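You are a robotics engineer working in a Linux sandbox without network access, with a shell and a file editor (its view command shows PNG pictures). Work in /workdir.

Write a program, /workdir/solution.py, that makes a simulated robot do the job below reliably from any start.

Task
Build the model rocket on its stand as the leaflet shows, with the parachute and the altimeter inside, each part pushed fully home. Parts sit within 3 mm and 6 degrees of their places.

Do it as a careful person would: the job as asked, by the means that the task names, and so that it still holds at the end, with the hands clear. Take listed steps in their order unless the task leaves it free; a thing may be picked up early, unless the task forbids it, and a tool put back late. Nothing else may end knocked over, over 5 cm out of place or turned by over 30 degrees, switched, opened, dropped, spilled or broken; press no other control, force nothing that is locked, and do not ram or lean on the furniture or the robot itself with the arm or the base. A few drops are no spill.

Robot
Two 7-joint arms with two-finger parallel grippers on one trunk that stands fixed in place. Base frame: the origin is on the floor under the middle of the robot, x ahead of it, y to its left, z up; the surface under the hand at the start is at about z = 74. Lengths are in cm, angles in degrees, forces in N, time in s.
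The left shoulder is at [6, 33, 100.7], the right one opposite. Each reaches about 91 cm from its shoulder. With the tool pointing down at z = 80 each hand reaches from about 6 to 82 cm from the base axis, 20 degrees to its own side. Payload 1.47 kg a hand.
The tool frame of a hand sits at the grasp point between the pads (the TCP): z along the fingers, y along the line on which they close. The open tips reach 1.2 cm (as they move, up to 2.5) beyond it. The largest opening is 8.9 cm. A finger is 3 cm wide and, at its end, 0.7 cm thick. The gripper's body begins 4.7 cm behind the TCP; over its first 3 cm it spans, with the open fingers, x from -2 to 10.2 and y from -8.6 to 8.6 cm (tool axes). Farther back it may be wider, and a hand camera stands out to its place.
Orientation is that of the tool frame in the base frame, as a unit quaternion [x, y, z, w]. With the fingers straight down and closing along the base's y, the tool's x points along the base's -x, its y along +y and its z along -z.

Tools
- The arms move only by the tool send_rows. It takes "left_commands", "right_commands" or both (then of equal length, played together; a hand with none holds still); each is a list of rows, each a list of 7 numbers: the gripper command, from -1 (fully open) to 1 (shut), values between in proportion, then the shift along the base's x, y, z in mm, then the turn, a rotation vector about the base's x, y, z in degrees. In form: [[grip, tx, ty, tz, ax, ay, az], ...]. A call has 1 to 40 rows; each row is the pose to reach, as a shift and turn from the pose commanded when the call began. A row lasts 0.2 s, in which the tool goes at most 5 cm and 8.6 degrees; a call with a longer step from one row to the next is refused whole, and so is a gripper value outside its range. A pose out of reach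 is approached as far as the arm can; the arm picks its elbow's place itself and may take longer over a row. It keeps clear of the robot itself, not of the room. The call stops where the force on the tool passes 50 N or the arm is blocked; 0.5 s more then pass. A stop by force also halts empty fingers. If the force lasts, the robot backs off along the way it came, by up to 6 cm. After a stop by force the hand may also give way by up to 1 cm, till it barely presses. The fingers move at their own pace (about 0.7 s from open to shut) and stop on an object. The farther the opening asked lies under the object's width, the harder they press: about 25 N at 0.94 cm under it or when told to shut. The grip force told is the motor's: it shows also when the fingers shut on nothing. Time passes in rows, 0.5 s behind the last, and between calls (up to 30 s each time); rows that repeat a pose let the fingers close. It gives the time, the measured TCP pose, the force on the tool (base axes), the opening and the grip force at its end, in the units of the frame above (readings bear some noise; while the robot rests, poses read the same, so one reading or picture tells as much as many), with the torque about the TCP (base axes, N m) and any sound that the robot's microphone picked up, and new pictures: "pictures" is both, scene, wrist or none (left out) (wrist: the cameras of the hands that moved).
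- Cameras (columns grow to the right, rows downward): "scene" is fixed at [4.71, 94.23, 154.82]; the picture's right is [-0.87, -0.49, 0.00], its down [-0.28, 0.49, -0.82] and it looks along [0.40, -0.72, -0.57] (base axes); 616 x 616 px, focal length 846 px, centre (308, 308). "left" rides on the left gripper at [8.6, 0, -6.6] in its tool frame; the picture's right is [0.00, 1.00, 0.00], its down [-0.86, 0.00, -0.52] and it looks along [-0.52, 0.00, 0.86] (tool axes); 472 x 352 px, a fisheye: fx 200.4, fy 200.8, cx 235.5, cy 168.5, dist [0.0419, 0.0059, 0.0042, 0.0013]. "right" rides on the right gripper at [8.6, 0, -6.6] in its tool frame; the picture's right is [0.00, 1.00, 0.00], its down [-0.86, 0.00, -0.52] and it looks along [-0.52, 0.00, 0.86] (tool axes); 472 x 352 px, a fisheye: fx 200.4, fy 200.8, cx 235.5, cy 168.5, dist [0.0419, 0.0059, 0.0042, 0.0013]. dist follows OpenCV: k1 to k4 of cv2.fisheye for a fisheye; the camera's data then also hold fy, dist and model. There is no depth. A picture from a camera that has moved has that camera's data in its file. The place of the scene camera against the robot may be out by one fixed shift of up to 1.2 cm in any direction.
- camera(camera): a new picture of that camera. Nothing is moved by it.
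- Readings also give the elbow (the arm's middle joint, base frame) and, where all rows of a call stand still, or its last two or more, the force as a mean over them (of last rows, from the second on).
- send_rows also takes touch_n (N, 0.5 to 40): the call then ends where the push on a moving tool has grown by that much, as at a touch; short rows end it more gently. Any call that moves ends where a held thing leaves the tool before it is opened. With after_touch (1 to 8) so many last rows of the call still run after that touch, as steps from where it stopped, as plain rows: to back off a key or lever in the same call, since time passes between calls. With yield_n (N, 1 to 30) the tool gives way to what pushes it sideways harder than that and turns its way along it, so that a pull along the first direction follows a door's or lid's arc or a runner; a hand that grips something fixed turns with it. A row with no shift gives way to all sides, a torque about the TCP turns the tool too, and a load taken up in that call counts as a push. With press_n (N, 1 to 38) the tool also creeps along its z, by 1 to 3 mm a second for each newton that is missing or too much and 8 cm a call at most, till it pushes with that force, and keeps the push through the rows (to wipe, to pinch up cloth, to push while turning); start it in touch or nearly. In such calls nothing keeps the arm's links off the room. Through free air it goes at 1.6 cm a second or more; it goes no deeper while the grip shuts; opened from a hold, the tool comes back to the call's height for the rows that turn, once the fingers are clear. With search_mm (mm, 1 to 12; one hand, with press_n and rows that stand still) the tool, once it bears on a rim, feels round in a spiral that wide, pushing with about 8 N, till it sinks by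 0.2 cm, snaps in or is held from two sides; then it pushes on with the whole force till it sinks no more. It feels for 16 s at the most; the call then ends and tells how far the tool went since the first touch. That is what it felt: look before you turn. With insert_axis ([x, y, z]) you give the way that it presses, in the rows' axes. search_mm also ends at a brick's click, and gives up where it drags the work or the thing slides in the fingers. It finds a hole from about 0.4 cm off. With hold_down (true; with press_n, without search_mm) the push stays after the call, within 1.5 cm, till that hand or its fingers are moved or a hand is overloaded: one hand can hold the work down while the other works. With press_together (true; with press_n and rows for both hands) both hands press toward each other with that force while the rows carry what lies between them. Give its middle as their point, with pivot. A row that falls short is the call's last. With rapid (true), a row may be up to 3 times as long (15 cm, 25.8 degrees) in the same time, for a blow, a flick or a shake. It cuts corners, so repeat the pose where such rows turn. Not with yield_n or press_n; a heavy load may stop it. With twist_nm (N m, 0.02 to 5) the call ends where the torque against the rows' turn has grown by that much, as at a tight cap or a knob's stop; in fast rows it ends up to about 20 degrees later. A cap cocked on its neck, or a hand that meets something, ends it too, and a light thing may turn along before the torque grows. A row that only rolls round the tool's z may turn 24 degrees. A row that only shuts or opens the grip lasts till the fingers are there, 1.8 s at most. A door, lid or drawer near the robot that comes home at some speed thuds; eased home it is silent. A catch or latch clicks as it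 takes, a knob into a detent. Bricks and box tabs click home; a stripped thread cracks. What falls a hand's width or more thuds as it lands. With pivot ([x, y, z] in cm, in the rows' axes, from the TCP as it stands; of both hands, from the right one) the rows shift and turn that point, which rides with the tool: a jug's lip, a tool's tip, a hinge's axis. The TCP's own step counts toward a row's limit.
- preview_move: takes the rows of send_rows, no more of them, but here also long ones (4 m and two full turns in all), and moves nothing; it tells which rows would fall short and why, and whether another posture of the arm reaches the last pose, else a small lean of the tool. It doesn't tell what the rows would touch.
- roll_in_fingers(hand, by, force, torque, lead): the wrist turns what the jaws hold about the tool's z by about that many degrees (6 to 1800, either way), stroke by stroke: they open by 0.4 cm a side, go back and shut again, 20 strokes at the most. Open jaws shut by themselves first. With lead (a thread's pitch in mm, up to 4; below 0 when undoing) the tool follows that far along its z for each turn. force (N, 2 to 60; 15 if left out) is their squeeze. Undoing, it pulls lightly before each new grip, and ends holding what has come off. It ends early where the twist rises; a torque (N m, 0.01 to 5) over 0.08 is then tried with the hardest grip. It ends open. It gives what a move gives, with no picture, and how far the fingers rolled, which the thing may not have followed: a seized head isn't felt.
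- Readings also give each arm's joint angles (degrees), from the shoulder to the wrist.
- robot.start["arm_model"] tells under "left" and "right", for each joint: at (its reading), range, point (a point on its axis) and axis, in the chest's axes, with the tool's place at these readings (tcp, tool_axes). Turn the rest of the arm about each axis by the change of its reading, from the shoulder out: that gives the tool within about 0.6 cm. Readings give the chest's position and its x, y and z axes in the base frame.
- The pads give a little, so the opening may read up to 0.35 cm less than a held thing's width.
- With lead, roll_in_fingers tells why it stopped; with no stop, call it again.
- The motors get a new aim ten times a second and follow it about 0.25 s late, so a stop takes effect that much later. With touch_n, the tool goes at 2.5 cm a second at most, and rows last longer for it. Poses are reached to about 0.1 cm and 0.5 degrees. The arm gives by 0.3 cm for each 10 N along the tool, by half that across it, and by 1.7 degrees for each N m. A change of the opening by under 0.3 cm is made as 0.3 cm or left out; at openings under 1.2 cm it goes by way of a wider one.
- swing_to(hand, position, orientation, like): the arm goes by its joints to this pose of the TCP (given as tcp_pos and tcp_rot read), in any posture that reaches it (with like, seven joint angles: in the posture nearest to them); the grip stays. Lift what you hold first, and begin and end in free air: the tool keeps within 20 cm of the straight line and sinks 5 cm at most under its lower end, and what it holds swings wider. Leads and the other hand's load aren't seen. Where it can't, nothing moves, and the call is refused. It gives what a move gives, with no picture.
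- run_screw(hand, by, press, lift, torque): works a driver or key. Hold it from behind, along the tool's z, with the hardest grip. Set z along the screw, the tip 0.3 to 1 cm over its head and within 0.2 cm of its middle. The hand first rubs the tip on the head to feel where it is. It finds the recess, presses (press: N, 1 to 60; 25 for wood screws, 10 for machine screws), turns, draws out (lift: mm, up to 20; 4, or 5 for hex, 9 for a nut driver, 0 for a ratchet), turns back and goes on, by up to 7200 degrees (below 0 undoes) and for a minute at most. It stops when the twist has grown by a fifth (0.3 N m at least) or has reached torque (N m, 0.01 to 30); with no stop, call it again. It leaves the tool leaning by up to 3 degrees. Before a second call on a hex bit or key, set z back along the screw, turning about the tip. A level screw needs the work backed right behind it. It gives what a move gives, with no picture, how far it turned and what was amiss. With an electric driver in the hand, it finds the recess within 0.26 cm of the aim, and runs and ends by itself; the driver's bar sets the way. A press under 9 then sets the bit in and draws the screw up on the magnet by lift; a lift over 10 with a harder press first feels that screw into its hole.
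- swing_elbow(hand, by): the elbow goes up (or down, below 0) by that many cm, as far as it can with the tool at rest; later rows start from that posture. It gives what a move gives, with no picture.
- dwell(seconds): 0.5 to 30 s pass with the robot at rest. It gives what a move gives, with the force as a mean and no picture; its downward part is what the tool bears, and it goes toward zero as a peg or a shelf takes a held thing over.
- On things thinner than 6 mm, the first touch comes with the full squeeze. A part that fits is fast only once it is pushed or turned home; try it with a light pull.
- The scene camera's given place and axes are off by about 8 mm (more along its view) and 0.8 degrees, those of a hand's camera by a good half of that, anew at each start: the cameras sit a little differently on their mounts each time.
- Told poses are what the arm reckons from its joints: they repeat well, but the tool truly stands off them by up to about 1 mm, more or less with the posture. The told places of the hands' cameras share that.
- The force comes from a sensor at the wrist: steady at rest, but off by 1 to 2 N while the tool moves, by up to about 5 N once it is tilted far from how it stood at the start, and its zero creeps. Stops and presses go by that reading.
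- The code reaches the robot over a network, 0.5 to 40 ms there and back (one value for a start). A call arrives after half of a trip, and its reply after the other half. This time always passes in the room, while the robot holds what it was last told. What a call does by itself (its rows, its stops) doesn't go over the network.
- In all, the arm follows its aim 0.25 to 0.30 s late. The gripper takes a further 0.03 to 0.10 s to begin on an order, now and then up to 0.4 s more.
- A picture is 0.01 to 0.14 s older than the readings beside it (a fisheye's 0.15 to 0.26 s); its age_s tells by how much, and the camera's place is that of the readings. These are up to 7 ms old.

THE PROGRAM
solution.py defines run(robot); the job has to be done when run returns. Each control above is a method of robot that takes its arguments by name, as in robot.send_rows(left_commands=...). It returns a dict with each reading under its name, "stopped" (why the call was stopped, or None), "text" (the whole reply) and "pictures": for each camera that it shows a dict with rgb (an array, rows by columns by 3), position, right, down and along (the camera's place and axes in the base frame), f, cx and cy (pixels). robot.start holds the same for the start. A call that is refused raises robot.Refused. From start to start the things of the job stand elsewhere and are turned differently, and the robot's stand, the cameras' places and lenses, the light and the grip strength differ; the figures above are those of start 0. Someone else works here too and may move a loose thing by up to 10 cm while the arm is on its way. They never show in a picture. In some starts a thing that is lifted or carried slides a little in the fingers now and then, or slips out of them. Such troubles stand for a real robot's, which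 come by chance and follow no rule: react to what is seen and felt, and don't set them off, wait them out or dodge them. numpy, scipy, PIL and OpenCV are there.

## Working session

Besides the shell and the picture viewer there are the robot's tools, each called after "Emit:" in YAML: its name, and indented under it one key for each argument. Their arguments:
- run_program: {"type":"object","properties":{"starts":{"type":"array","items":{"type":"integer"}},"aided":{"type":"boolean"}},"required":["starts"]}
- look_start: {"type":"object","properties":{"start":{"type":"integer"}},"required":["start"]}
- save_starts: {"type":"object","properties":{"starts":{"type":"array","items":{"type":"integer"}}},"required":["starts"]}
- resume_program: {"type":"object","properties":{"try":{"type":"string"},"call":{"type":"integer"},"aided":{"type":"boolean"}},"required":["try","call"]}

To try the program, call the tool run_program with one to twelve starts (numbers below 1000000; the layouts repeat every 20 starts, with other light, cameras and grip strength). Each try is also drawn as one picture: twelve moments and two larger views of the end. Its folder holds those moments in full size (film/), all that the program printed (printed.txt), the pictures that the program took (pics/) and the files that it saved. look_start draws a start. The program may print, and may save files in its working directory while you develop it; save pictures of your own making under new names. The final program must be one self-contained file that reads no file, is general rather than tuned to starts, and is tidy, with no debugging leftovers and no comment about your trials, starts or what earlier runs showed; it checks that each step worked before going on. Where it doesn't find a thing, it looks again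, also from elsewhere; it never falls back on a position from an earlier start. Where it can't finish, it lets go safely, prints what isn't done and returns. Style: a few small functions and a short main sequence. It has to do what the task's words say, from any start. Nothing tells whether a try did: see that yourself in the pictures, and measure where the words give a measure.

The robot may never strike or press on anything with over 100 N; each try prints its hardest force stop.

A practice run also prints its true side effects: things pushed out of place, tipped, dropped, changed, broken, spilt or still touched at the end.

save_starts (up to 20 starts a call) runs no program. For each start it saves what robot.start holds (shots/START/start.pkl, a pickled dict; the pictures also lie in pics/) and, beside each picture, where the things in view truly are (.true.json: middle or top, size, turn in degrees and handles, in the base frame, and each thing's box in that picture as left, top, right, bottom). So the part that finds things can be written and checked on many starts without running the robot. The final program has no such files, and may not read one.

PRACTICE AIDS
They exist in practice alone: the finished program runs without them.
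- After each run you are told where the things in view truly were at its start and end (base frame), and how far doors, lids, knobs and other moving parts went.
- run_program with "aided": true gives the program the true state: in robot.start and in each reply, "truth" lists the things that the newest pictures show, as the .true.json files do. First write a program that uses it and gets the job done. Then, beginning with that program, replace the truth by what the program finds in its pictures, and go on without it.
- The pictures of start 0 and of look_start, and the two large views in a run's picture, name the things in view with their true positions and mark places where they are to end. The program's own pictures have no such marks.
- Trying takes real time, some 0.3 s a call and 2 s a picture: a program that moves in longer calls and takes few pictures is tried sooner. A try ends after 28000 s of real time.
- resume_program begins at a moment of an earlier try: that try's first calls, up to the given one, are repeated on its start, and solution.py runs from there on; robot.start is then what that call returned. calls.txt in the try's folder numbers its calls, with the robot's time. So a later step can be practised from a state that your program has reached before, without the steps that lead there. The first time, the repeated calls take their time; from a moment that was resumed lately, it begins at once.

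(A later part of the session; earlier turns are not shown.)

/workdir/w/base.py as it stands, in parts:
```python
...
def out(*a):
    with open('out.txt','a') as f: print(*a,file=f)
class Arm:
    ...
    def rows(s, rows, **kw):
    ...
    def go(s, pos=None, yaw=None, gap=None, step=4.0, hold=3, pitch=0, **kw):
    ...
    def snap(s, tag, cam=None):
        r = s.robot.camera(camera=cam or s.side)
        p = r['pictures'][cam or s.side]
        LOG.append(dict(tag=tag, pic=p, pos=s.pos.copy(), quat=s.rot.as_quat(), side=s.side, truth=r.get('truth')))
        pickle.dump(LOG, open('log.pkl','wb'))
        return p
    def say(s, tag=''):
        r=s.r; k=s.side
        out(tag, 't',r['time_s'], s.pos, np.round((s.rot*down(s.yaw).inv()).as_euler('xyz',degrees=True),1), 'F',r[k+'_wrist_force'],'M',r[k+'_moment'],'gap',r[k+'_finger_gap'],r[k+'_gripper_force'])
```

View /workdir/w/m.png

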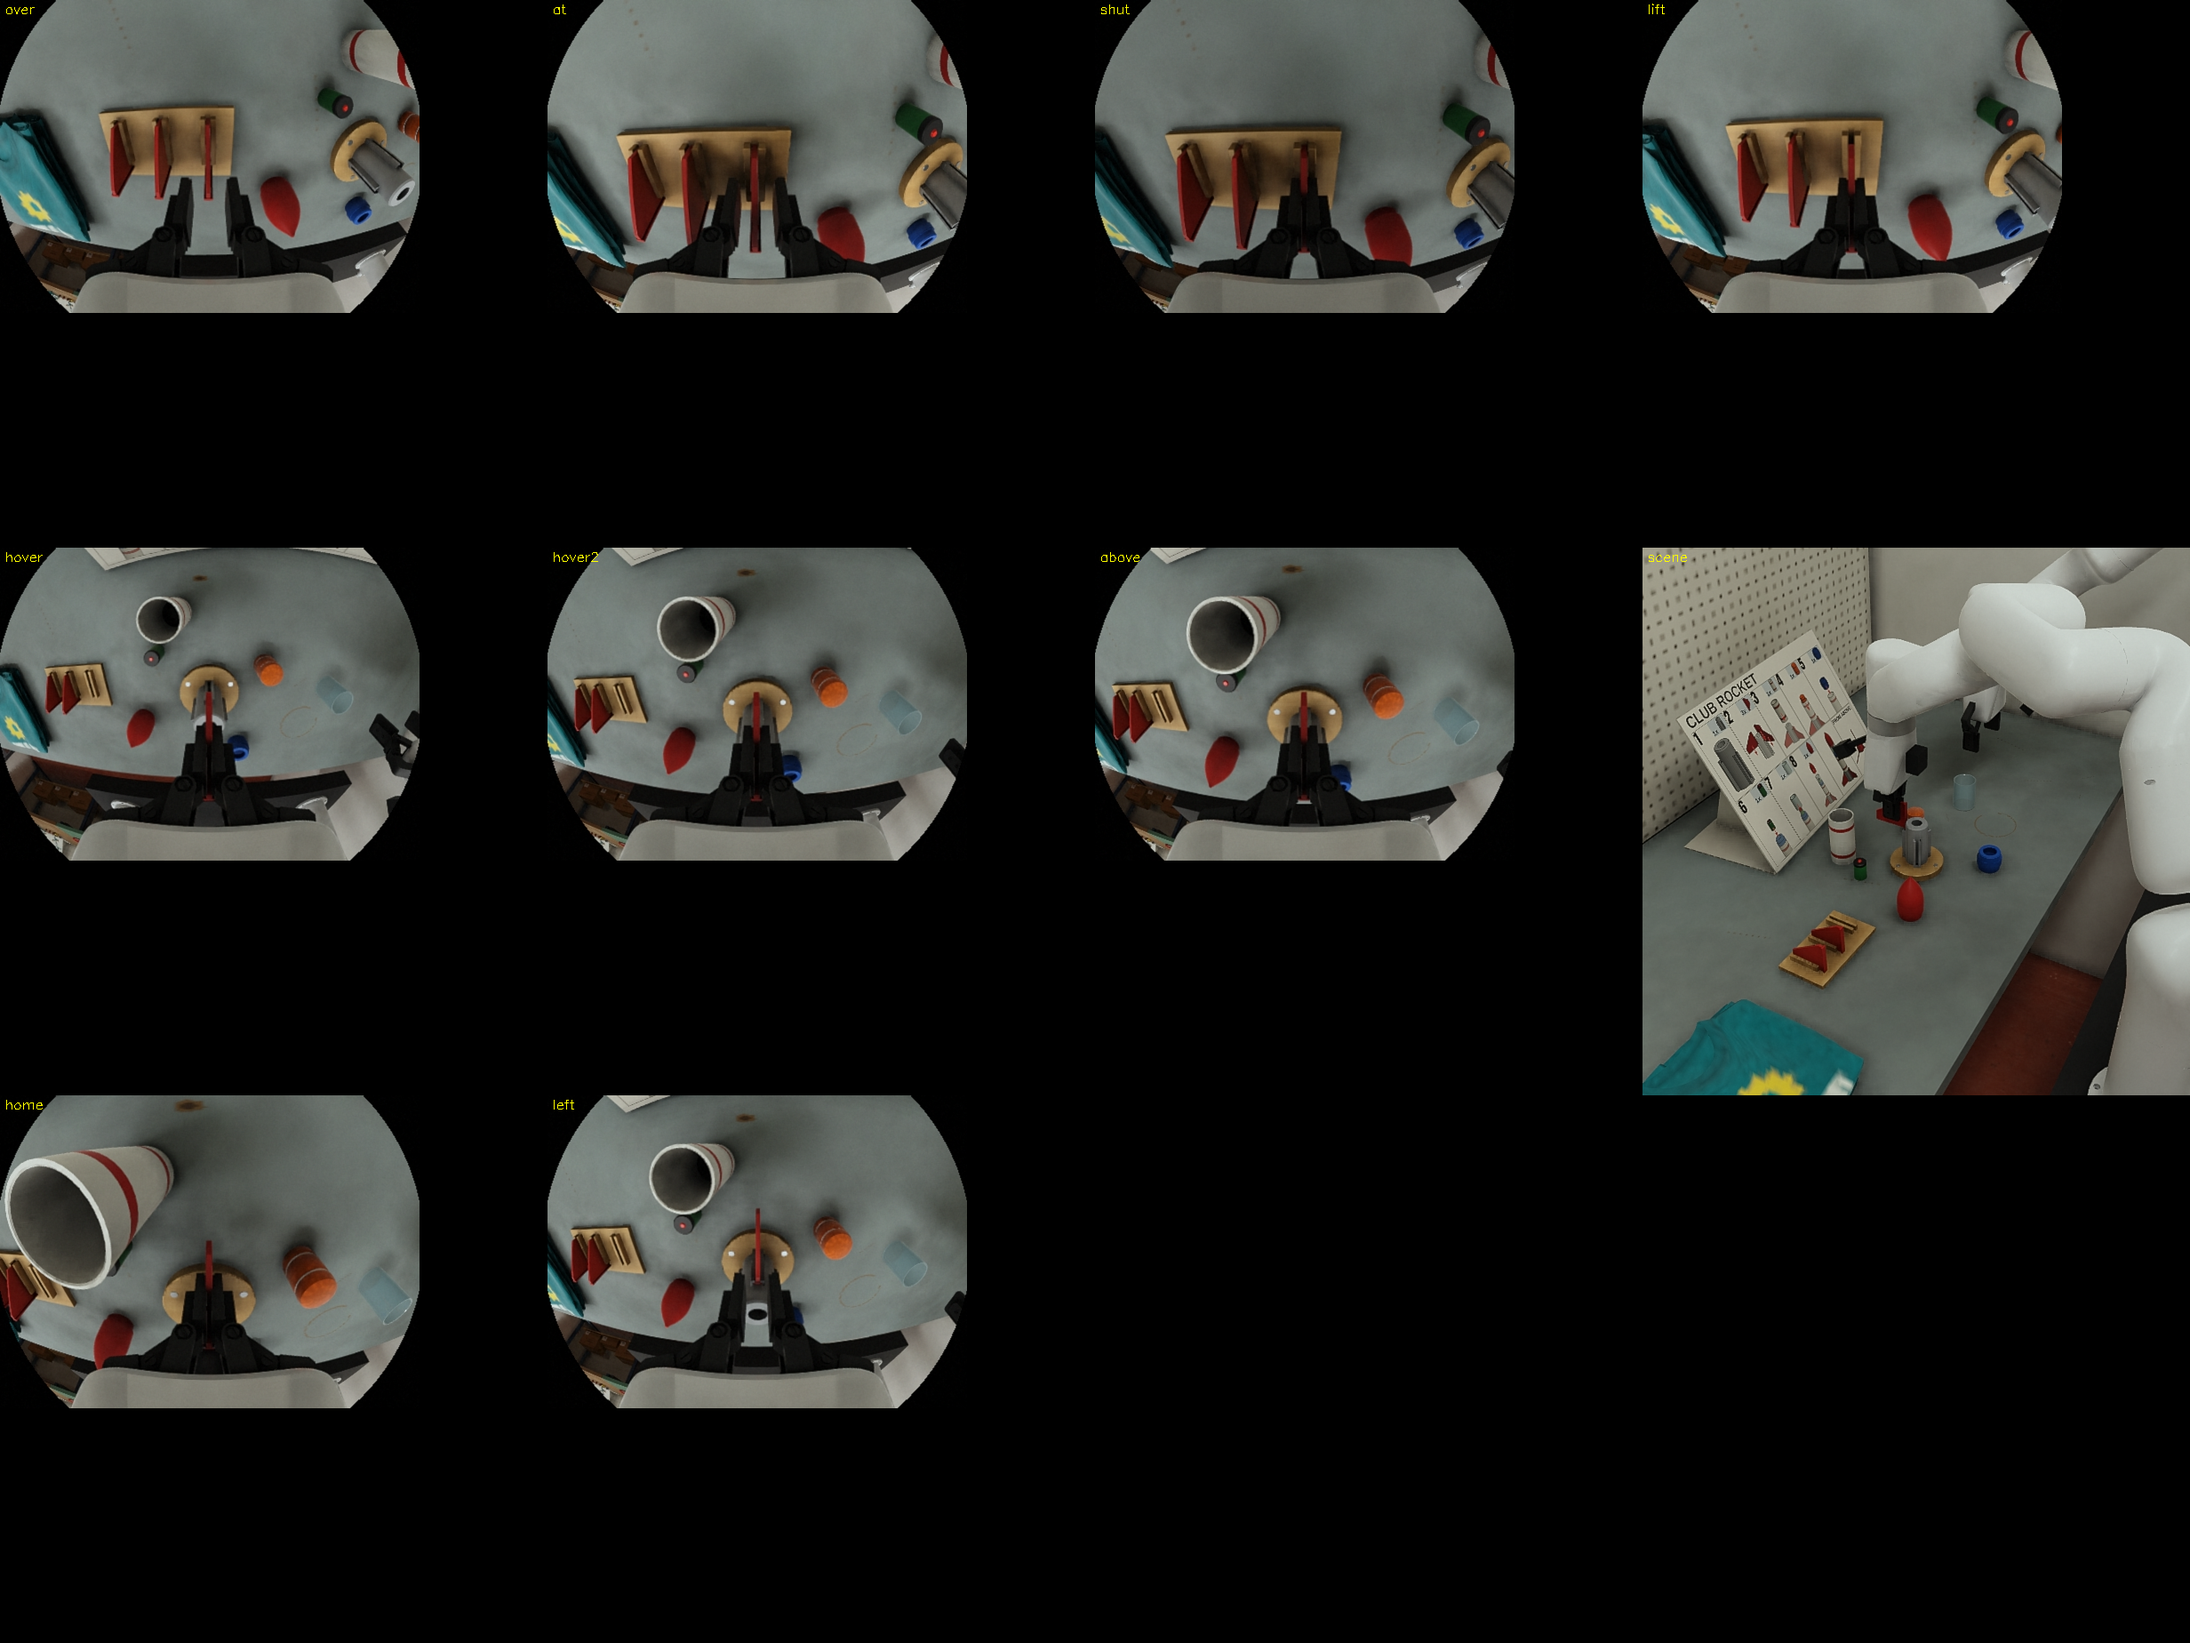

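```bash
cd /workdir; tail -4 runs/007_start0/calls.txt; cat w/base.py > solution.py; cat >> solution.py <<'EOF'
def tip(gap): return 1.2+np.sqrt(5.5**2-(3.55-(8.88-gap)/2)**2)-4.2
def run(robot):
    L=Arm(robot,'left'); R=Arm(robot,'right')
    R.go([40,-30,108])
    ax={'left':np.array([52.66,3.99,0]),'right':np.array([52.88,4.04,0])}
    # name, xy, arm, yaw, width, tip height, mouth z, expected seat
    for name,xy,A,yaw,w,th,mouth,seat in [('tube',[64.9,8.5],L,20,4.3,6.0,82.8,80.8),('chute',[57.6,-4.2],R,-150,3.3,3.3,89.8,86.8),('coupler',[41.5,-1.3],R,0,4.3,1.3,89.8,88.8),
            ('alti',[59.5,11.6],L,210,2.2,2.0,92.3,90.8),('clear',[53.8,-16.8],R,0,4.3,2.6,92.3,91.3),('nose',[47.5,15.7],L,100,4.3,1.4,96.9,95.9)]:
        O=R if A is L else L
        O.go([38,32*(1 if O is L else -1),108],yaw=0)
        a=ax[A.side]; g=np.array([*xy,74+th+tip(w)])+a-[52.85,4,0]; off=th+tip(w)
        A.go([*A.aim[:2],108]); A.go([*g[:2],108],yaw,gap=w+2.5); A.go(g+[0,0,8]); A.go(g,step=1.5,touch_n=8); A.say('at '+name); A.snap('at')
        A.go(gap=0); A.say('shut'); A.snap('shut')
        A.go(g+[0,0,2],step=0.5); A.go([*g[:2],mouth+3+off]); A.go(a+[0,0,mouth+3+off],0 if A is R else 20); A.snap('hover')
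        A.go(a+[0,0,mouth+0.3+off],step=0.5); A.say('above'); A.snap('above')
        f0=np.array(A.r[A.side+'_wrist_force'])
        for k in range(40):
            f=np.array(A.r[A.side+'_wrist_force'])-f0
            if f[2]>32 or (name in('chute','alti') and (f[2]>6 or A.pos[2]-off<seat-0.2)): break
            A.rows([[A.grip,*np.clip(f[:2]*0.25,-2,2),-2,0,0,0]]*3)
            out('  z %.2f cmd %.2f'%(A.pos[2]-off,A.aim[2]-off),np.round((A.pos-a)[:2],2),np.round((A.aim-a)[:2],2),A.r[A.side+'_wrist_force'],A.r[A.side+'_moment'])
        A.snap('home')
        A.go([*a[:2],A.pos[2]],step=0.3); A.say('unloaded')
        A.go(gap=w+1.5); A.say('open'); A.go(A.aim+[0,0,8],step=1); A.snap('left')
    L.go([40,35,110],0)
    R.go([53,-12,98],-270); R.snap('side');R.go([53,-12,88],-270); R.snap('side'); R.snap('scene','scene')
EOF
```

```text
91 132.5 s send_rows
92 135.6 s send_rows
93 135.6 s camera
94 135.7 s camera
```

Emit:
resume_program:
  try: "007_start0"
  call: 94
  aided: true

```text
start 0: the program ran to its end; ended at 514 s after 272 calls; force stops 0; side effects: none; picture: runs/008_start0/film.png
truly, at the start (base frame, cm): rocket fin middle [54.6, 33.1, 77.3], turned -1.0 degrees; rocket fin middle [54.5, 28.6, 77.3], turned -1.0 degrees; rocket fin middle [54.5, 24.1, 77.3], turned -1.0 degrees; white body tube middle [64.9, 8.5, 78.5], turned 90.0 degrees; packed parachute middle [57.6, -4.2, 76.4], turned -96.0 degrees; blue coupler middle [41.5, -1.3, 75.7], turned 0.0 degrees; rocket altimeter middle [59.5, 11.6, 75.7], turned 178.0 degrees; clear payload tube middle [53.8, -16.8, 76.8], turned -74.0 degrees; red nose cone middle [47.5, 15.7, 77.8], turned -16.0 degrees; rocket tail middle [53.1, 4.0, 79.0], turned -90.0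 degrees; fin holder middle [54.4, 28.7, 74.9], turned -91.0 degrees; folded teal t-shirt middle [48.8, 54.8, 77.1], turned -89.0 degrees; folded teal t-shirt middle [49.1, 55.2, 75.0], turned -91.0 degrees; rocket leaflet middle [83.7, -1.8, 87.3], turned -85.0 degrees
truly, at the end (base frame, cm): rocket fin middle [50.4, -0.1, 78.2], turned -121.0 degrees; rocket fin middle [50.4, 8.2, 78.2], turned 119.0 degrees; rocket fin middle [57.6, 4.0, 78.2], turned -1.0 degrees; white body tube middle [52.8, 4.1, 85.3], turned 89.0 degrees; packed parachute middle [52.1, -4.4, 76.4], turned -88.0 degrees; blue coupler middle [52.7, 4.1, 90.3], turned -1.0 degrees; rocket altimeter middle [52.8, 4.1, 92.7], turned -15.0 degrees; clear payload tube middle [52.7, 4.2, 93.8], turned -79.0 degrees; red nose cone middle [52.7, 4.2, 99.2], turned -95.0 degrees; rocket tail middle [53.1, 4.0, 79.0], turned -91.0 degrees; rocket leaflet middle [83.7, -1.8, 87.3], turned -85.0 degrees; fin holder middle [54.5, 28.5, 74.9], turned -91.0 degrees; folded teal t-shirt middle [48.8, 54.8, 77.1], turned -89.0 degrees; folded teal t-shirt middle [49.1, 55.2, 75.0], turned -91.0 degrees
```

```bash
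cd /workdir; cat runs/008_start0/out.txt | cut -c1-130 | awk '!/^  z/ || NR%2==0 || 1' | sed 's/  */ /g' | awk '/^ z/{ if (prev_f==1 || $0 !~ /, -?0\.[0-9]\] \[[^[]*$/) print; next} {print}' | head -120
```

```text
at tube t 150.5 [64.68 8.48 82.37] [-0.3 -0.2 0. ] F [-0.3, 0.0, -0.1] M [-0.01, -0.04, 0.0] gap 6.8 0.0
shut t 152.2 [64.73 8.49 82.39] [-0.3 -0.2 0. ] F [-0.1, 0.0, 0.0] M [0.01, -0.01, 0.0] gap 4.28 25.2
above t 160.1 [52.68 4. 91.5 ] [-0.3 -0.1 0. ] F [-0.4, -0.3, -0.4] M [0.05, -0.06, 0.0] gap 4.28 24.9
 z 80.87 cmd 80.70 [ 0.12 -0.02] [0.1 0.02] [-0.9, -0.1, 2.7] [0.08, -0.01, 0.0]
 z 80.87 cmd 80.50 [ 0.13 -0.04] [0.09 0.03] [-2.4, 0.5, 5.2] [0.16, 0.01, 0.01]
 z 80.87 cmd 80.30 [ 0.13 -0.03] [0.04 0.05] [-2.7, 0.3, 8.0] [0.18, 0.05, 0.01]
 z 80.86 cmd 80.10 [ 0.12 -0.04] [-0.02 0.06] [-2.7, 0.9, 10.7] [0.24, 0.07, 0.01]
 z 80.86 cmd 79.90 [ 0.12 -0.03] [-0.08 0.09] [-2.5, 0.6, 13.0] [0.24, 0.13, 0.0]
 z 80.85 cmd 79.70 [ 0.12 -0.04] [-0.13 0.11] [-4.3, 1.6, 16.3] [0.24, 0.13, -0.01]
 z 80.79 cmd 79.50 [ 0.1 -0.05] [-0.23 0.16] [-2.6, 1.3, 17.8] [0.22, 0.08, -0.03]
 z 80.70 cmd 79.30 [ 0.12 -0.01] [-0.28 0.2 ] [-1.2, -0.3, 18.3] [0.24, 0.06, -0.02]
 z 80.49 cmd 79.10 [ 0.11 -0.03] [-0.3 0.2] [-0.8, -0.1, 18.7] [0.21, 0.09, -0.03]
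 z 80.32 cmd 78.90 [ 0.12 -0.03] [-0.31 0.21] [0.1, 0.1, 18.9] [0.24, 0.05, -0.03]
 z 80.08 cmd 78.70 [ 0.12 -0.01] [-0.3 0.22] [-1.1, 0.0, 18.8] [0.25, 0.05, -0.03]
 z 79.95 cmd 78.50 [ 0.12 -0.01] [-0.32 0.22] [-0.4, 0.4, 19.2] [0.25, 0.06, -0.03]
 z 79.70 cmd 78.30 [ 0.12 -0.01] [-0.32 0.24] [-0.1, 0.4, 18.9] [0.29, 0.09, -0.02]
 z 79.51 cmd 78.10 [0.14 0. ] [-0.31 0.26] [-0.2, 0.5, 19.1] [0.27, 0.07, -0.04]
 z 79.26 cmd 77.90 [0.15 0. ] [-0.3 0.28] [-1.1, 0.2, 18.8] [0.27, 0.1, -0.03]
 z 79.17 cmd 77.70 [0.14 0.02] [-0.32 0.29] [0.6, -0.2, 19.2] [0.26, 0.06, -0.03]
 z 78.96 cmd 77.50 [0.14 0.02] [-0.3 0.29] [-0.3, -0.3, 19.0] [0.23, 0.08, -0.03]
 z 78.71 cmd 77.30 [0.17 0.02] [-0.29 0.29] [-0.7, -0.4, 18.9] [0.29, 0.07, -0.03]
 z 78.56 cmd 77.10 [ 0.14 -0.01] [-0.3 0.29] [0.5, 0.1, 19.1] [0.27, 0.08, -0.04]
 z 78.35 cmd 76.90 [0.16 0.01] [-0.28 0.3 ] [-0.6, -0.3, 18.9] [0.26, 0.05, -0.03]
 z 78.13 cmd 76.70 [0.16 0.01] [-0.28 0.3 ] [-0.3, -0.4, 19.0] [0.26, 0.07, -0.03]
 z 77.95 cmd 76.50 [0.14 0.02] [-0.28 0.3 ] [0.8, -0.3, 19.2] [0.27, 0.07, -0.04]
 z 77.67 cmd 76.30 [0.17 0. ] [-0.25 0.3 ] [-1.2, 0.4, 18.9] [0.25, 0.07, -0.05]
 z 77.53 cmd 76.10 [0.18 0.04] [-0.27 0.32] [-0.8, -0.6, 19.2] [0.26, 0.05, -0.05]
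 z 77.45 cmd 75.90 [0.2 0. ] [-0.28 0.31] [-0.8, 0.1, 21.3] [0.3, 0.06, -0.04]
 z 77.31 cmd 75.70 [0.17 0.03] [-0.29 0.32] [-1.0, 0.5, 22.7] [0.36, 0.12, -0.04]
 z 77.28 cmd 75.50 [0.18 0.02] [-0.31 0.34] [-2.2, 1.3, 25.6] [0.46, 0.15, -0.05]
 z 77.28 cmd 75.30 [0.18 0.04] [-0.35 0.38] [-2.1, 0.3, 27.2] [0.5, 0.2, -0.01]
 z 77.27 cmd 75.10 [0.19 0.03] [-0.39 0.39] [-3.3, 1.0, 30.6] [0.54, 0.29, -0.01]
unloaded t 207.8 [52.72 3.97 85.66] [-0.3 -0.1 0. ] F [0.1, -0.1, 0.4] M [0.03, -0.01, 0.0] gap 4.28 24.6
open t 209.4 [52.72 3.97 85.66] [-0.3 -0.1 0. ] F [0.1, -0.1, 0.1] M [0.02, 0.01, -0.01] gap 5.75 0.1
at chute t 227.9 [57.64 -4.19 79.75] [ 0.3 0.1 -0.3] F [0.2, -0.6, -0.8] M [0.06, 0.01, 0.0] gap 5.8 0.1
shut t 229.7 [57.62 -4.14 79.77] [ 0.1 -0.1 -0.3] F [0.0, -0.2, -0.9] M [0.04, 0.0, 0.0] gap 0.0 20.1
above t 241.0 [52.86 3.96 95.88] [-0.1 -0.1 -0.3] F [-0.1, 0.0, -0.8] M [0.01, -0.02, 0.0] gap 0.0 20.4
unloaded t 262.6 [52.88 3.99 92.23] [-0.1 -0.1 -0.3] F [0.0, -0.2, -0.6] M [0.04, -0.01, 0.0] gap 0.0 19.7
open t 264.3 [52.88 3.99 92.24] [-0.1 -0.1 -0.3] F [-0.1, -0.1, -0.7] M [0.01, 0.0, -0.01] gap 4.81 0.0
at coupler t 278.5 [41.54 -1.22 77.71] [-0.1 -0.1 -0.3] F [0.0, -0.2, -0.6] M [0.04, 0.0, 0.0] gap 6.8 0.0
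shut t 280.2 [41.55 -1.19 77.72] [-0.2 -0.2 -0.3] F [-0.6, -0.5, 2.0] M [-0.05, 0.0, -0.01] gap 4.28 24.4
above t 288.5 [52.86 4. 93.77] [-0.1 -0. -0.3] F [-0.2, -0.1, -1.0] M [0.02, -0.01, -0.01] gap 4.28 24.6
 z 88.91 cmd 88.92 [-0.01 -0.01] [ 0.01 -0.02] [-0.1, -0.3, -1.0] [0.04, 0.01, -0.01]
 z 88.71 cmd 88.71 [-0.01 -0.01] [ 0. -0.02] [-0.1, -0.3, -1.0] [0.05, 0.01, -0.01]
 z 88.68 cmd 88.58 [ 0.01 -0.01] [ 0.01 -0.02] [-0.2, -0.5, 1.8] [-0.03, 0.02, -0.03]
 z 88.68 cmd 88.38 [0.02 0.01] [ 0.01 -0.03] [-0.9, -1.1, 4.2] [-0.09, 0.05, -0.02]
 z 88.67 cmd 88.18 [0.02 0.06] [-0.01 -0.05] [-1.7, -1.8, 7.0] [-0.16, 0.09, -0.03]
 z 88.66 cmd 87.98 [0. 0.03] [-0.05 -0.09] [-2.1, -1.7, 9.5] [-0.15, 0.1, -0.03]
 z 88.66 cmd 87.78 [0. 0.03] [-0.1 -0.13] [-2.7, -2.0, 12.6] [-0.2, 0.12, -0.02]
 z 88.66 cmd 87.58 [-0.02 0.02] [-0.16 -0.18] [-1.9, -1.9, 14.8] [-0.18, 0.12, -0.02]
 z 88.66 cmd 87.38 [-0.01 0.03] [-0.2 -0.23] [-2.7, -2.5, 17.8] [-0.18, 0.09, 0.0]
 z 88.65 cmd 87.18 [-0.03 0.03] [-0.26 -0.29] [-2.4, -2.7, 20.2] [-0.13, 0.08, 0.02]
 z 88.64 cmd 86.98 [-0.03 0.01] [-0.32 -0.35] [-1.7, -1.7, 22.7] [-0.05, 0.09, -0.01]
 z 88.55 cmd 86.78 [-0.03 0.01] [-0.36 -0.39] [0.0, -0.8, 24.0] [-0.02, 0.05, -0.01]
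 z 88.53 cmd 86.58 [-0.02 0.02] [-0.35 -0.41] [-0.8, -1.5, 26.5] [-0.1, 0.09, -0.02]
 z 88.47 cmd 86.38 [-0.01 0.01] [-0.37 -0.44] [-1.6, -2.1, 29.1] [-0.21, 0.08, -0.01]
 z 88.42 cmd 86.18 [-0.02 -0.01] [-0.4 -0.49] [-0.7, -0.7, 29.8] [-0.12, 0.09, -0.03]
 z 88.40 cmd 85.98 [-0.01 0.02] [-0.41 -0.51] [-1.2, -2.1, 33.3] [-0.31, 0.1, 0.0]
unloaded t 315.1 [52.93 4.15 92.21] [ 0.1 -0.1 -0.3] F [0.3, -0.2, 3.0] M [0.11, 0.05, -0.01] gap 4.28 24.3
open t 317.2 [52.93 4.14 92.23] [ 0.2 -0.1 -0.3] F [0.2, -0.3, -0.6] M [0.05, 0.04, -0.01] gap 5.84 0.0
at alti t 338.4 [59.26 11.61 78.53] [0.3 0.1 0. ] F [0.0, -0.1, -0.1] M [0.0, 0.01, -0.01] gap 4.68 0.1
shut t 340.1 [59.26 11.61 78.54] [0.3 0.1 0. ] F [0.0, -0.1, -0.1] M [0.0, 0.0, -0.01] gap 2.16 24.5
above t 352.9 [52.64 3.97 97.06] [-0.2 -0. 0.1] F [-0.1, -0.1, 0.0] M [0.01, -0.01, -0.01] gap 2.16 25.2
 z 91.03 cmd 90.83 [0.07 0.08] [0. 0.07] [-0.6, 0.1, 3.4] [0.01, 0.02, 0.0]
 z 91.03 cmd 90.63 [0.04 0.08] [-0.01 0.07] [0.0, 0.2, 6.1] [0.04, 0.03, -0.01]
unloaded t 365.7 [52.66 4.02 95.54] [-0.2 -0.2 0. ] F [0.0, 0.5, 2.8] M [0.03, -0.03, -0.02] gap 2.16 24.6
open t 367.3 [52.65 4.02 95.47] [-0.2 -0.2 0. ] F [-0.3, -0.1, 0.1] M [0.0, -0.04, -0.01] gap 3.67 0.0
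at clear t 383.0 [ 53.83 -16.79 78.96] [-0. 0.1 -0.2] F [0.2, -0.2, -0.3] M [0.03, 0.05, -0.01] gap 6.85 0.1
shut t 384.8 [ 53.83 -16.79 78.97] [-0. 0.1 -0.2] F [0.3, -0.2, -0.3] M [0.03, 0.05, -0.01] gap 4.24 24.5
above t 393.5 [52.89 4.1 97.56] [-0. 0.1 -0.2] F [0.2, -0.3, -0.9] M [0.05, 0.04, -0.01] gap 4.24 25.1
 z 91.06 cmd 90.82 [-0.03 0.03] [-0.05 0.04] [-0.2, -0.4, 2.5] [-0.02, 0.09, -0.01]
 z 91.06 cmd 90.62 [-0.01 0.05] [-0.06 0.04] [-0.6, -0.9, 5.2] [-0.08, 0.16, -0.01]
 z 91.06 cmd 90.42 [-0.02 0.04] [-0.08 0.02] [-0.4, -1.1, 7.7] [-0.1, 0.14, -0.01]
 z 91.06 cmd 90.22 [0. 0.06] [-0.09 0. ] [-0.8, -1.5, 10.1] [-0.15, 0.14, -0.01]
 z 91.03 cmd 90.02 [0.06 0.08] [-0.12 -0.03] [-1.0, -1.6, 12.4] [-0.16, 0.12, -0.02]
 z 91.02 cmd 89.82 [0.09 0.07] [-0.15 -0.06] [-1.4, -1.2, 14.6] [-0.14, 0.12, -0.01]
 z 91.01 cmd 89.62 [0.07 0.09] [-0.19 -0.08] [-1.0, -1.1, 17.2] [-0.05, 0.11, 0.0]
 z 90.91 cmd 89.42 [0.06 0.09] [-0.22 -0.1 ] [-0.8, -0.9, 18.4] [-0.05, 0.07, 0.03]
 z 90.79 cmd 89.22 [0.04 0.06] [-0.24 -0.12] [-0.4, -0.6, 19.4] [-0.05, 0.05, 0.02]
 z 90.79 cmd 89.02 [0.05 0.06] [-0.26 -0.13] [-1.0, -1.0, 22.0] [-0.08, 0.08, -0.01]
 z 90.01 cmd 88.82 [0.01 0.04] [-0.29 -0.14] [0.2, 0.4, 14.1] [0.01, 0.03, 0.03]
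 z 90.01 cmd 88.62 [-0.01 0.05] [-0.29 -0.13] [0.7, -0.4, 16.5] [-0.05, 0.05, 0.01]
 z 90.00 cmd 88.42 [0.04 0.07] [-0.27 -0.13] [-1.1, -1.0, 19.2] [-0.1, 0.14, 0.0]
 z 89.97 cmd 88.22 [0.08 0.09] [-0.31 -0.15] [-1.1, -1.0, 21.2] [-0.08, 0.05, -0.01]
 z 89.83 cmd 88.02 [0.04 0.08] [-0.34 -0.16] [0.1, -0.3, 21.3] [-0.06, 0.03, 0.0]
 z 89.33 cmd 87.82 [0.02 0.05] [-0.34 -0.16] [0.1, 0.2, 17.7] [-0.02, 0.05, 0.0]
 z 89.32 cmd 87.62 [0.04 0.06] [-0.34 -0.15] [-0.7, -0.7, 20.4] [-0.08, 0.11, 0.0]
 z 89.21 cmd 87.42 [0.02 0.05] [-0.37 -0.16] [-0.1, -0.4, 21.3] [-0.05, 0.02, 0.0]
 z 88.69 cmd 87.22 [-0.03 0.06] [-0.37 -0.16] [0.9, -0.2, 17.1] [0.0, 0.01, -0.01]
 z 88.69 cmd 87.02 [0. 0.07] [-0.36 -0.16] [-0.7, -0.7, 20.1] [-0.07, 0.1, -0.01]
 z 88.58 cmd 86.82 [0.01 0.05] [-0.38 -0.17] [-0.1, -0.6, 21.1] [-0.06, 0.05, 0.0]
 z 88.38 cmd 86.62 [-0.01 0.04] [-0.39 -0.18] [-1.2, -1.4, 21.5] [-0.05, 0.07, 0.03]
 z 88.38 cmd 86.42 [-0.01 0.04] [-0.42 -0.21] [-1.4, -1.6, 24.3] [-0.1, 0.16, 0.02]
 z 88.38 cmd 86.22 [-0.01 0.04] [-0.46 -0.24] [-2.5, -2.6, 27.0] [-0.13, 0.15, 0.02]
 z 88.38 cmd 86.02 [-0.01 0.04] [-0.53 -0.3 ] [-1.4, -2.0, 29.2] [-0.18, 0.19, 0.03]
 z 88.36 cmd 85.82 [-0.02 0.04] [-0.57 -0.34] [-0.4, -1.2, 31.2] [-0.18, 0.13, 0.01]
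unloaded t 434.7 [52.97 4.04 93.4 ] [ 0.2 0.1 -0.2] F [-0.3, 0.6, 1.9] M [0.09, 0.01, -0.01] gap 4.2 23.9
open t 436.2 [52.92 4.06 93.29] [-0.2 -0. -0.3] F [0.1, -0.1, -0.6] M [0.03, 0.03, -0.01] gap 5.84 0.0
at nose t 453.8 [47.36 15.72 77.75] [ 0.2 -0.3 -0.3] F [-0.4, -0.3, 0.0] M [0.02, -0.06, 0.0] gap 6.76 0.0
shut t 455.5 [47.36 15.72 77.76] [ 0.2 -0.3 -0.3] F [-0.6, -0.2, 0.2] M [0.02, -0.08, 0.0] gap 4.2 24.9
above t 465.4 [ 52.66 3.98 100.91] [-0.3 -0.1 0. ] F [-0.6, -0.1, -0.1] M [0.0, -0.08, 0.0] gap 4.2 24.7
 z 95.37 cmd 95.18 [ 0.04 -0.01] [ 0.01 -0.02] [-0.4, 0.0, 2.8] [0.05, -0.07, 0.0]
 z 95.38 cmd 94.98 [ 0.07 -0.01] [ 0.02 -0.02] [-1.4, 0.4, 6.0] [0.16, 0.03, 0.01]
 z 95.38 cmd 94.78 [0.04 0. ] [-0. -0.] [-0.3, 0.3, 8.3] [0.17, 0.04, 0.0]
 z 95.38 cmd 94.58 [ 0.07 -0.01] [0.01 0.01] [-2.4, 0.6, 11.5] [0.22, 0.06, 0.02]
 z 95.38 cmd 94.38 [ 0.06 -0.01] [-0.04 0.02] [-2.0, 1.6, 14.2] [0.29, 0.08, -0.01]
 z 95.37 cmd 94.18 [ 0.06 -0.02] [-0.07 0.07] [-1.6, 0.6, 16.4] [0.34, 0.08, 0.01]
 z 95.37 cmd 93.98 [ 0.06 -0.02] [-0.1 0.08] [-2.7, 1.5, 19.3] [0.33, 0.08, 0.01]
 z 95.36 cmd 93.78 [ 0.06 -0.01] [-0.15 0.12] [-2.2, 0.7, 21.3] [0.29, 0.07, -0.01]
 z 95.35 cmd 93.58 [ 0.06 -0.01] [-0.19 0.14] [-2.8, 1.1, 22.8] [0.26, 0.06, -0.01]
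 z 95.34 cmd 93.38 [0.05 0. ] [-0.25 0.17] [-1.2, 0.6, 25.1] [0.21, -0.02, -0.04]
 z 95.33 cmd 93.18 [0.04 0. ] [-0.26 0.19] [-2.4, 1.6, 28.2] [0.19, -0.01, -0.04]
 z 95.12 cmd 92.98 [ 0.07 -0.02] [-0.31 0.23] [-2.3, 2.0, 28.4] [0.17, 0.02, -0.05]
 z 94.87 cmd 92.78 [ 0.1 -0.04] [-0.35 0.29] [-0.4, -0.3, 26.4] [-0.11, -0.17, 0.0]
 z 94.85 cmd 92.58 [ 0.13 -0.05] [-0.34 0.28] [-0.9, -0.4, 28.8] [-0.19, -0.16, 0.0]
 z 94.84 cmd 92.38 [ 0.16 -0.1 ] [-0.35 0.27] [-1.3, -0.1, 30.6] [-0.21, -0.13, 0.01]
 z 94.83 cmd 92.18 [ 0.13 -0.12] [-0.37 0.27] [-0.8, 0.1, 33.3] [-0.24, -0.13, 0.0]
unloaded t 496.5 [52.69 3.98 98.73] [-0.4 -0.2 0. ] F [0.1, -0.8, 2.4] M [-0.1, -0.14, 0.0] gap 4.24 24.6
open t 498.2 [52.69 4.03 98.61] [-0.1 0.1 0. ] F [-0.5, -0.1, 0.1] M [0.02, -0.07, 0.0] gap 5.84 0.1
```

View /workdir/runs/008_start0/film.png

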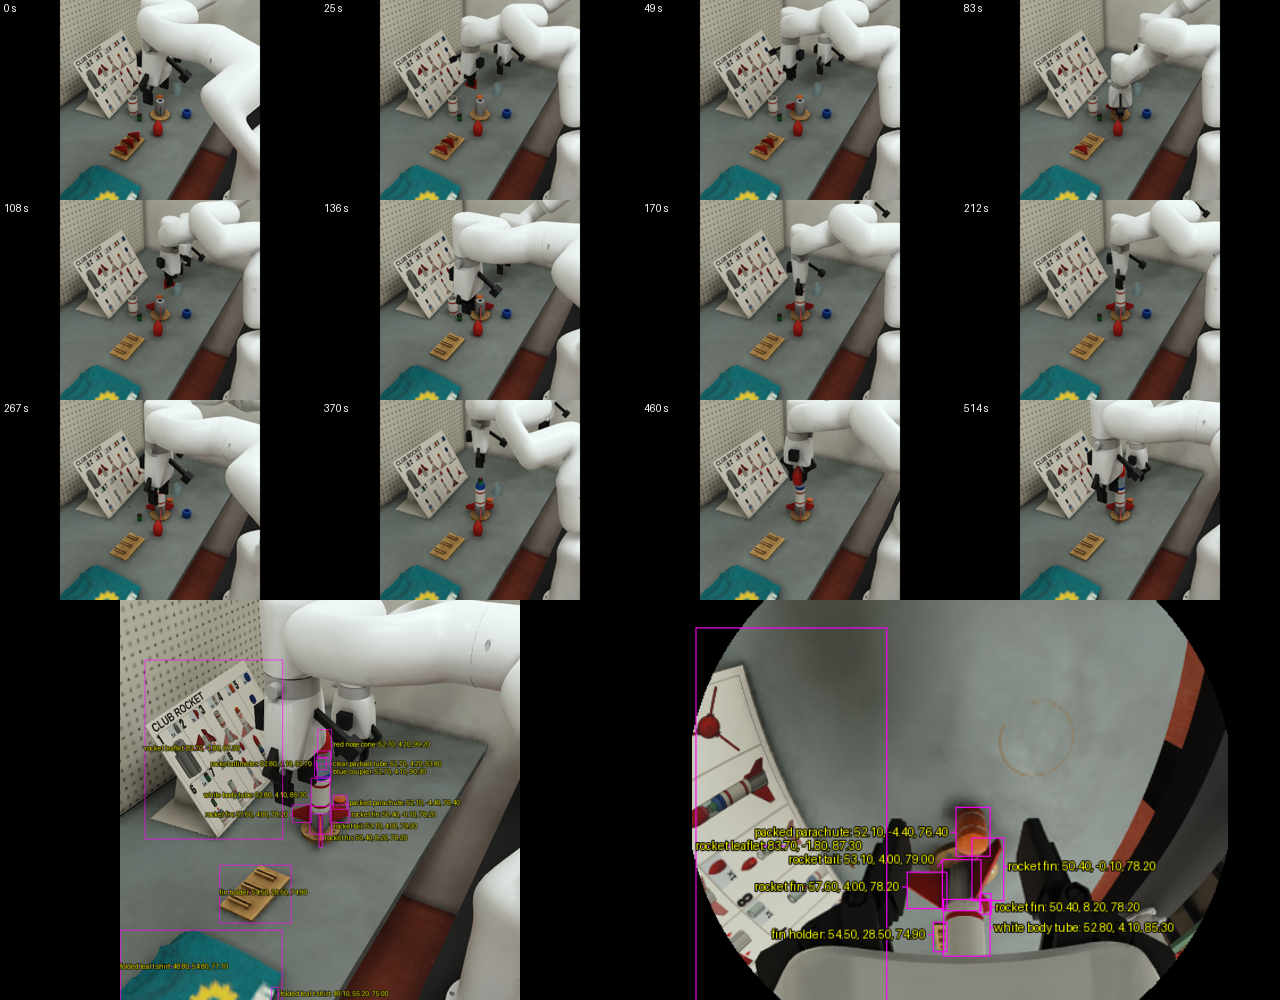

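```bash
cd /workdir; ls; ls w runs runs/008_start0; cat w/base.py; cat w/geo.py
```

```text
pics
runs
shots
solution.py
start0
w
runs:
002_start4
003_start0
004_start0
005_start0
006_start0
007_start0
008_start0

runs/008_start0:
calls.txt
film
film.png
log.pkl
out.txt
pics
printed.txt
solution.py

w:
a.png
base.py
cal1.py
cal2.py
col.py
fin.py
geo.py
m.png
m1.png
m_left0.npy
m_right0.npy
mont.py
scenes0.png
scenes12.png
scenes18.png
scenes6.png
slot.py
import pickle, time
import numpy as np, cv2
from scipy.spatial.transform import Rotation as Rot
DOWN = Rot.from_quat([0, 1, 0, 0])
def down(yaw=0, pitch=0):
    return Rot.from_euler('z', yaw, degrees=True) * Rot.from_euler('y', pitch, degrees=True) * DOWN
def U(a): return np.array([np.cos(np.radians(a)),np.sin(np.radians(a)),0])
LOG=[]
def out(*a):
    with open('out.txt','a') as f: print(*a,file=f)
class Arm:
    def __init__(s, robot, side, yaw=0):
        s.robot, s.side, s.grip = robot, side, -1.0
        s.read(robot.start); s.aim=s.pos.copy(); s.arot=s.rot; s.yaw=yaw
        if s.r[side+'_finger_gap']<8.5: s.grip=1.0
    def read(s, r):
        s.r = r
        s.pos = np.array(r[s.side+'_tcp_pos']); s.rot = Rot.from_quat(r[s.side+'_tcp_rot'])
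        return r
    def rows(s, rows, **kw):
        r = s.robot.send_rows(**{s.side+'_commands': [[float(v) for v in x] for x in rows]}, **kw)
        s.read(r)
        s.aim=s.aim+np.array(rows[-1][1:4])/10; s.arot=Rot.from_rotvec(rows[-1][4:],degrees=True)*s.arot
        extra=[l for l in r['text'].split('\n') if not l.startswith(('left','right','chest','time_s'))]
        if r['stopped'] or extra: out('   >>', r['stopped'], extra)
        if r['stopped'] or 'press_n' in kw: s.aim=s.pos.copy(); s.arot=s.rot
        elif np.linalg.norm(r[s.side+'_wrist_force'])<2: s.aim+=0.4*(s.pos-s.aim)
        return r
    def go(s, pos=None, yaw=None, gap=None, step=4.0, hold=3, pitch=0, **kw):
        if gap is not None: s.grip = 1-2*gap/8.88
        if yaw is not None and abs(yaw-s.yaw)>150: s.go(None,(yaw+s.yaw)/2,hold=0)
        if yaw is not None: s.yaw=yaw
        d = (np.array(pos, float) - s.aim) if pos is not None else np.zeros(3)
        w = (down(s.yaw,pitch) * s.arot.inv()).as_rotvec(degrees=True)
        n = max(1, int(np.ceil(max(np.linalg.norm(d)/step, np.linalg.norm(w)/8))))
        rows = [[s.grip, *(d*10*k/n), *(w*k/n)] for k in range(1, n+1)]
        rows += [rows[-1]]*hold
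        return s.rows(rows, **kw)
    def snap(s, tag, cam=None):
        r = s.robot.camera(camera=cam or s.side)
        p = r['pictures'][cam or s.side]
        LOG.append(dict(tag=tag, pic=p, pos=s.pos.copy(), quat=s.rot.as_quat(), side=s.side, truth=r.get('truth')))
        pickle.dump(LOG, open('log.pkl','wb'))
        return p
    def say(s, tag=''):
        r=s.r; k=s.side
        out(tag, 't',r['time_s'], s.pos, np.round((s.rot*down(s.yaw).inv()).as_euler('xyz',degrees=True),1), 'F',r[k+'_wrist_force'],'M',r[k+'_moment'],'gap',r[k+'_finger_gap'],r[k+'_gripper_force'])
import pickle, numpy as np, cv2
from scipy.spatial.transform import Rotation as Rot
from scipy.optimize import least_squares
from scipy.ndimage import map_coordinates, gaussian_filter1d
def axes(p): 
    A=np.array([p['right'],p['down'],p['along']]).T
    U,_,V=np.linalg.svd(A); return U@V
def proj(p,X,m=np.zeros(6)):
    A=axes(p); c=np.array(p['position'])+A@m[:3]; A=A@Rot.from_rotvec(m[3:6],degrees=True).as_matrix()
    v=(np.asarray(X)-c)@A
    r=np.hypot(v[...,0],v[...,1])+1e-9; th=np.arctan2(r,v[...,2]); k=p['dist']
    td=th*(1+k[0]*th**2+k[1]*th**4+k[2]*th**6+k[3]*th**8)
    s=1+(m[6] if len(m)>6 else 0)
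    return np.stack([p['cx']+s*p['f']*td*v[...,0]/r,p['cy']+s*p['fy']*td*v[...,1]/r],-1)
def ray(p,uv,m=np.zeros(6)):
    A=axes(p); c=np.array(p['position'])+A@m[:3]; A=A@Rot.from_rotvec(m[3:6],degrees=True).as_matrix()
    uv=np.asarray(uv,float); x=(uv[...,0]-p['cx'])/p['f']; y=(uv[...,1]-p['cy'])/p['fy']; td=np.hypot(x,y)+1e-9; k=p['dist']; th=td.copy()
    for _ in range(10): th=td/(1+k[0]*th**2+k[1]*th**4+k[2]*th**6+k[3]*th**8)
    d=np.stack([np.sin(th)*x/td,np.sin(th)*y/td,np.cos(th)],-1)@A.T
    return c,d
def onz(p,uv,z,m=np.zeros(6)):
    c,d=ray(p,uv,m); return c+d*((z-c[2])/d[...,2])[...,None]
def circ(c,r,z,n=60):
    a=np.linspace(0,2*np.pi,n,endpoint=False); return np.stack([c[0]+r*np.cos(a),c[1]+r*np.sin(a),z+0*a],-1)
def sample(im,uv): return map_coordinates(im,[uv[...,1],uv[...,0]],order=1,mode='nearest')
def ortho(p,c,z,half,res,m):
    g=np.arange(-half,half,res); X,Y=np.meshgrid(c[0]+g,c[1]-g)
    uv=proj(p,np.stack([X,Y,z+0*X],-1),m).astype('float32')
    return cv2.remap(p['rgb'],uv[...,0],uv[...,1],cv2.INTER_CUBIC)
```

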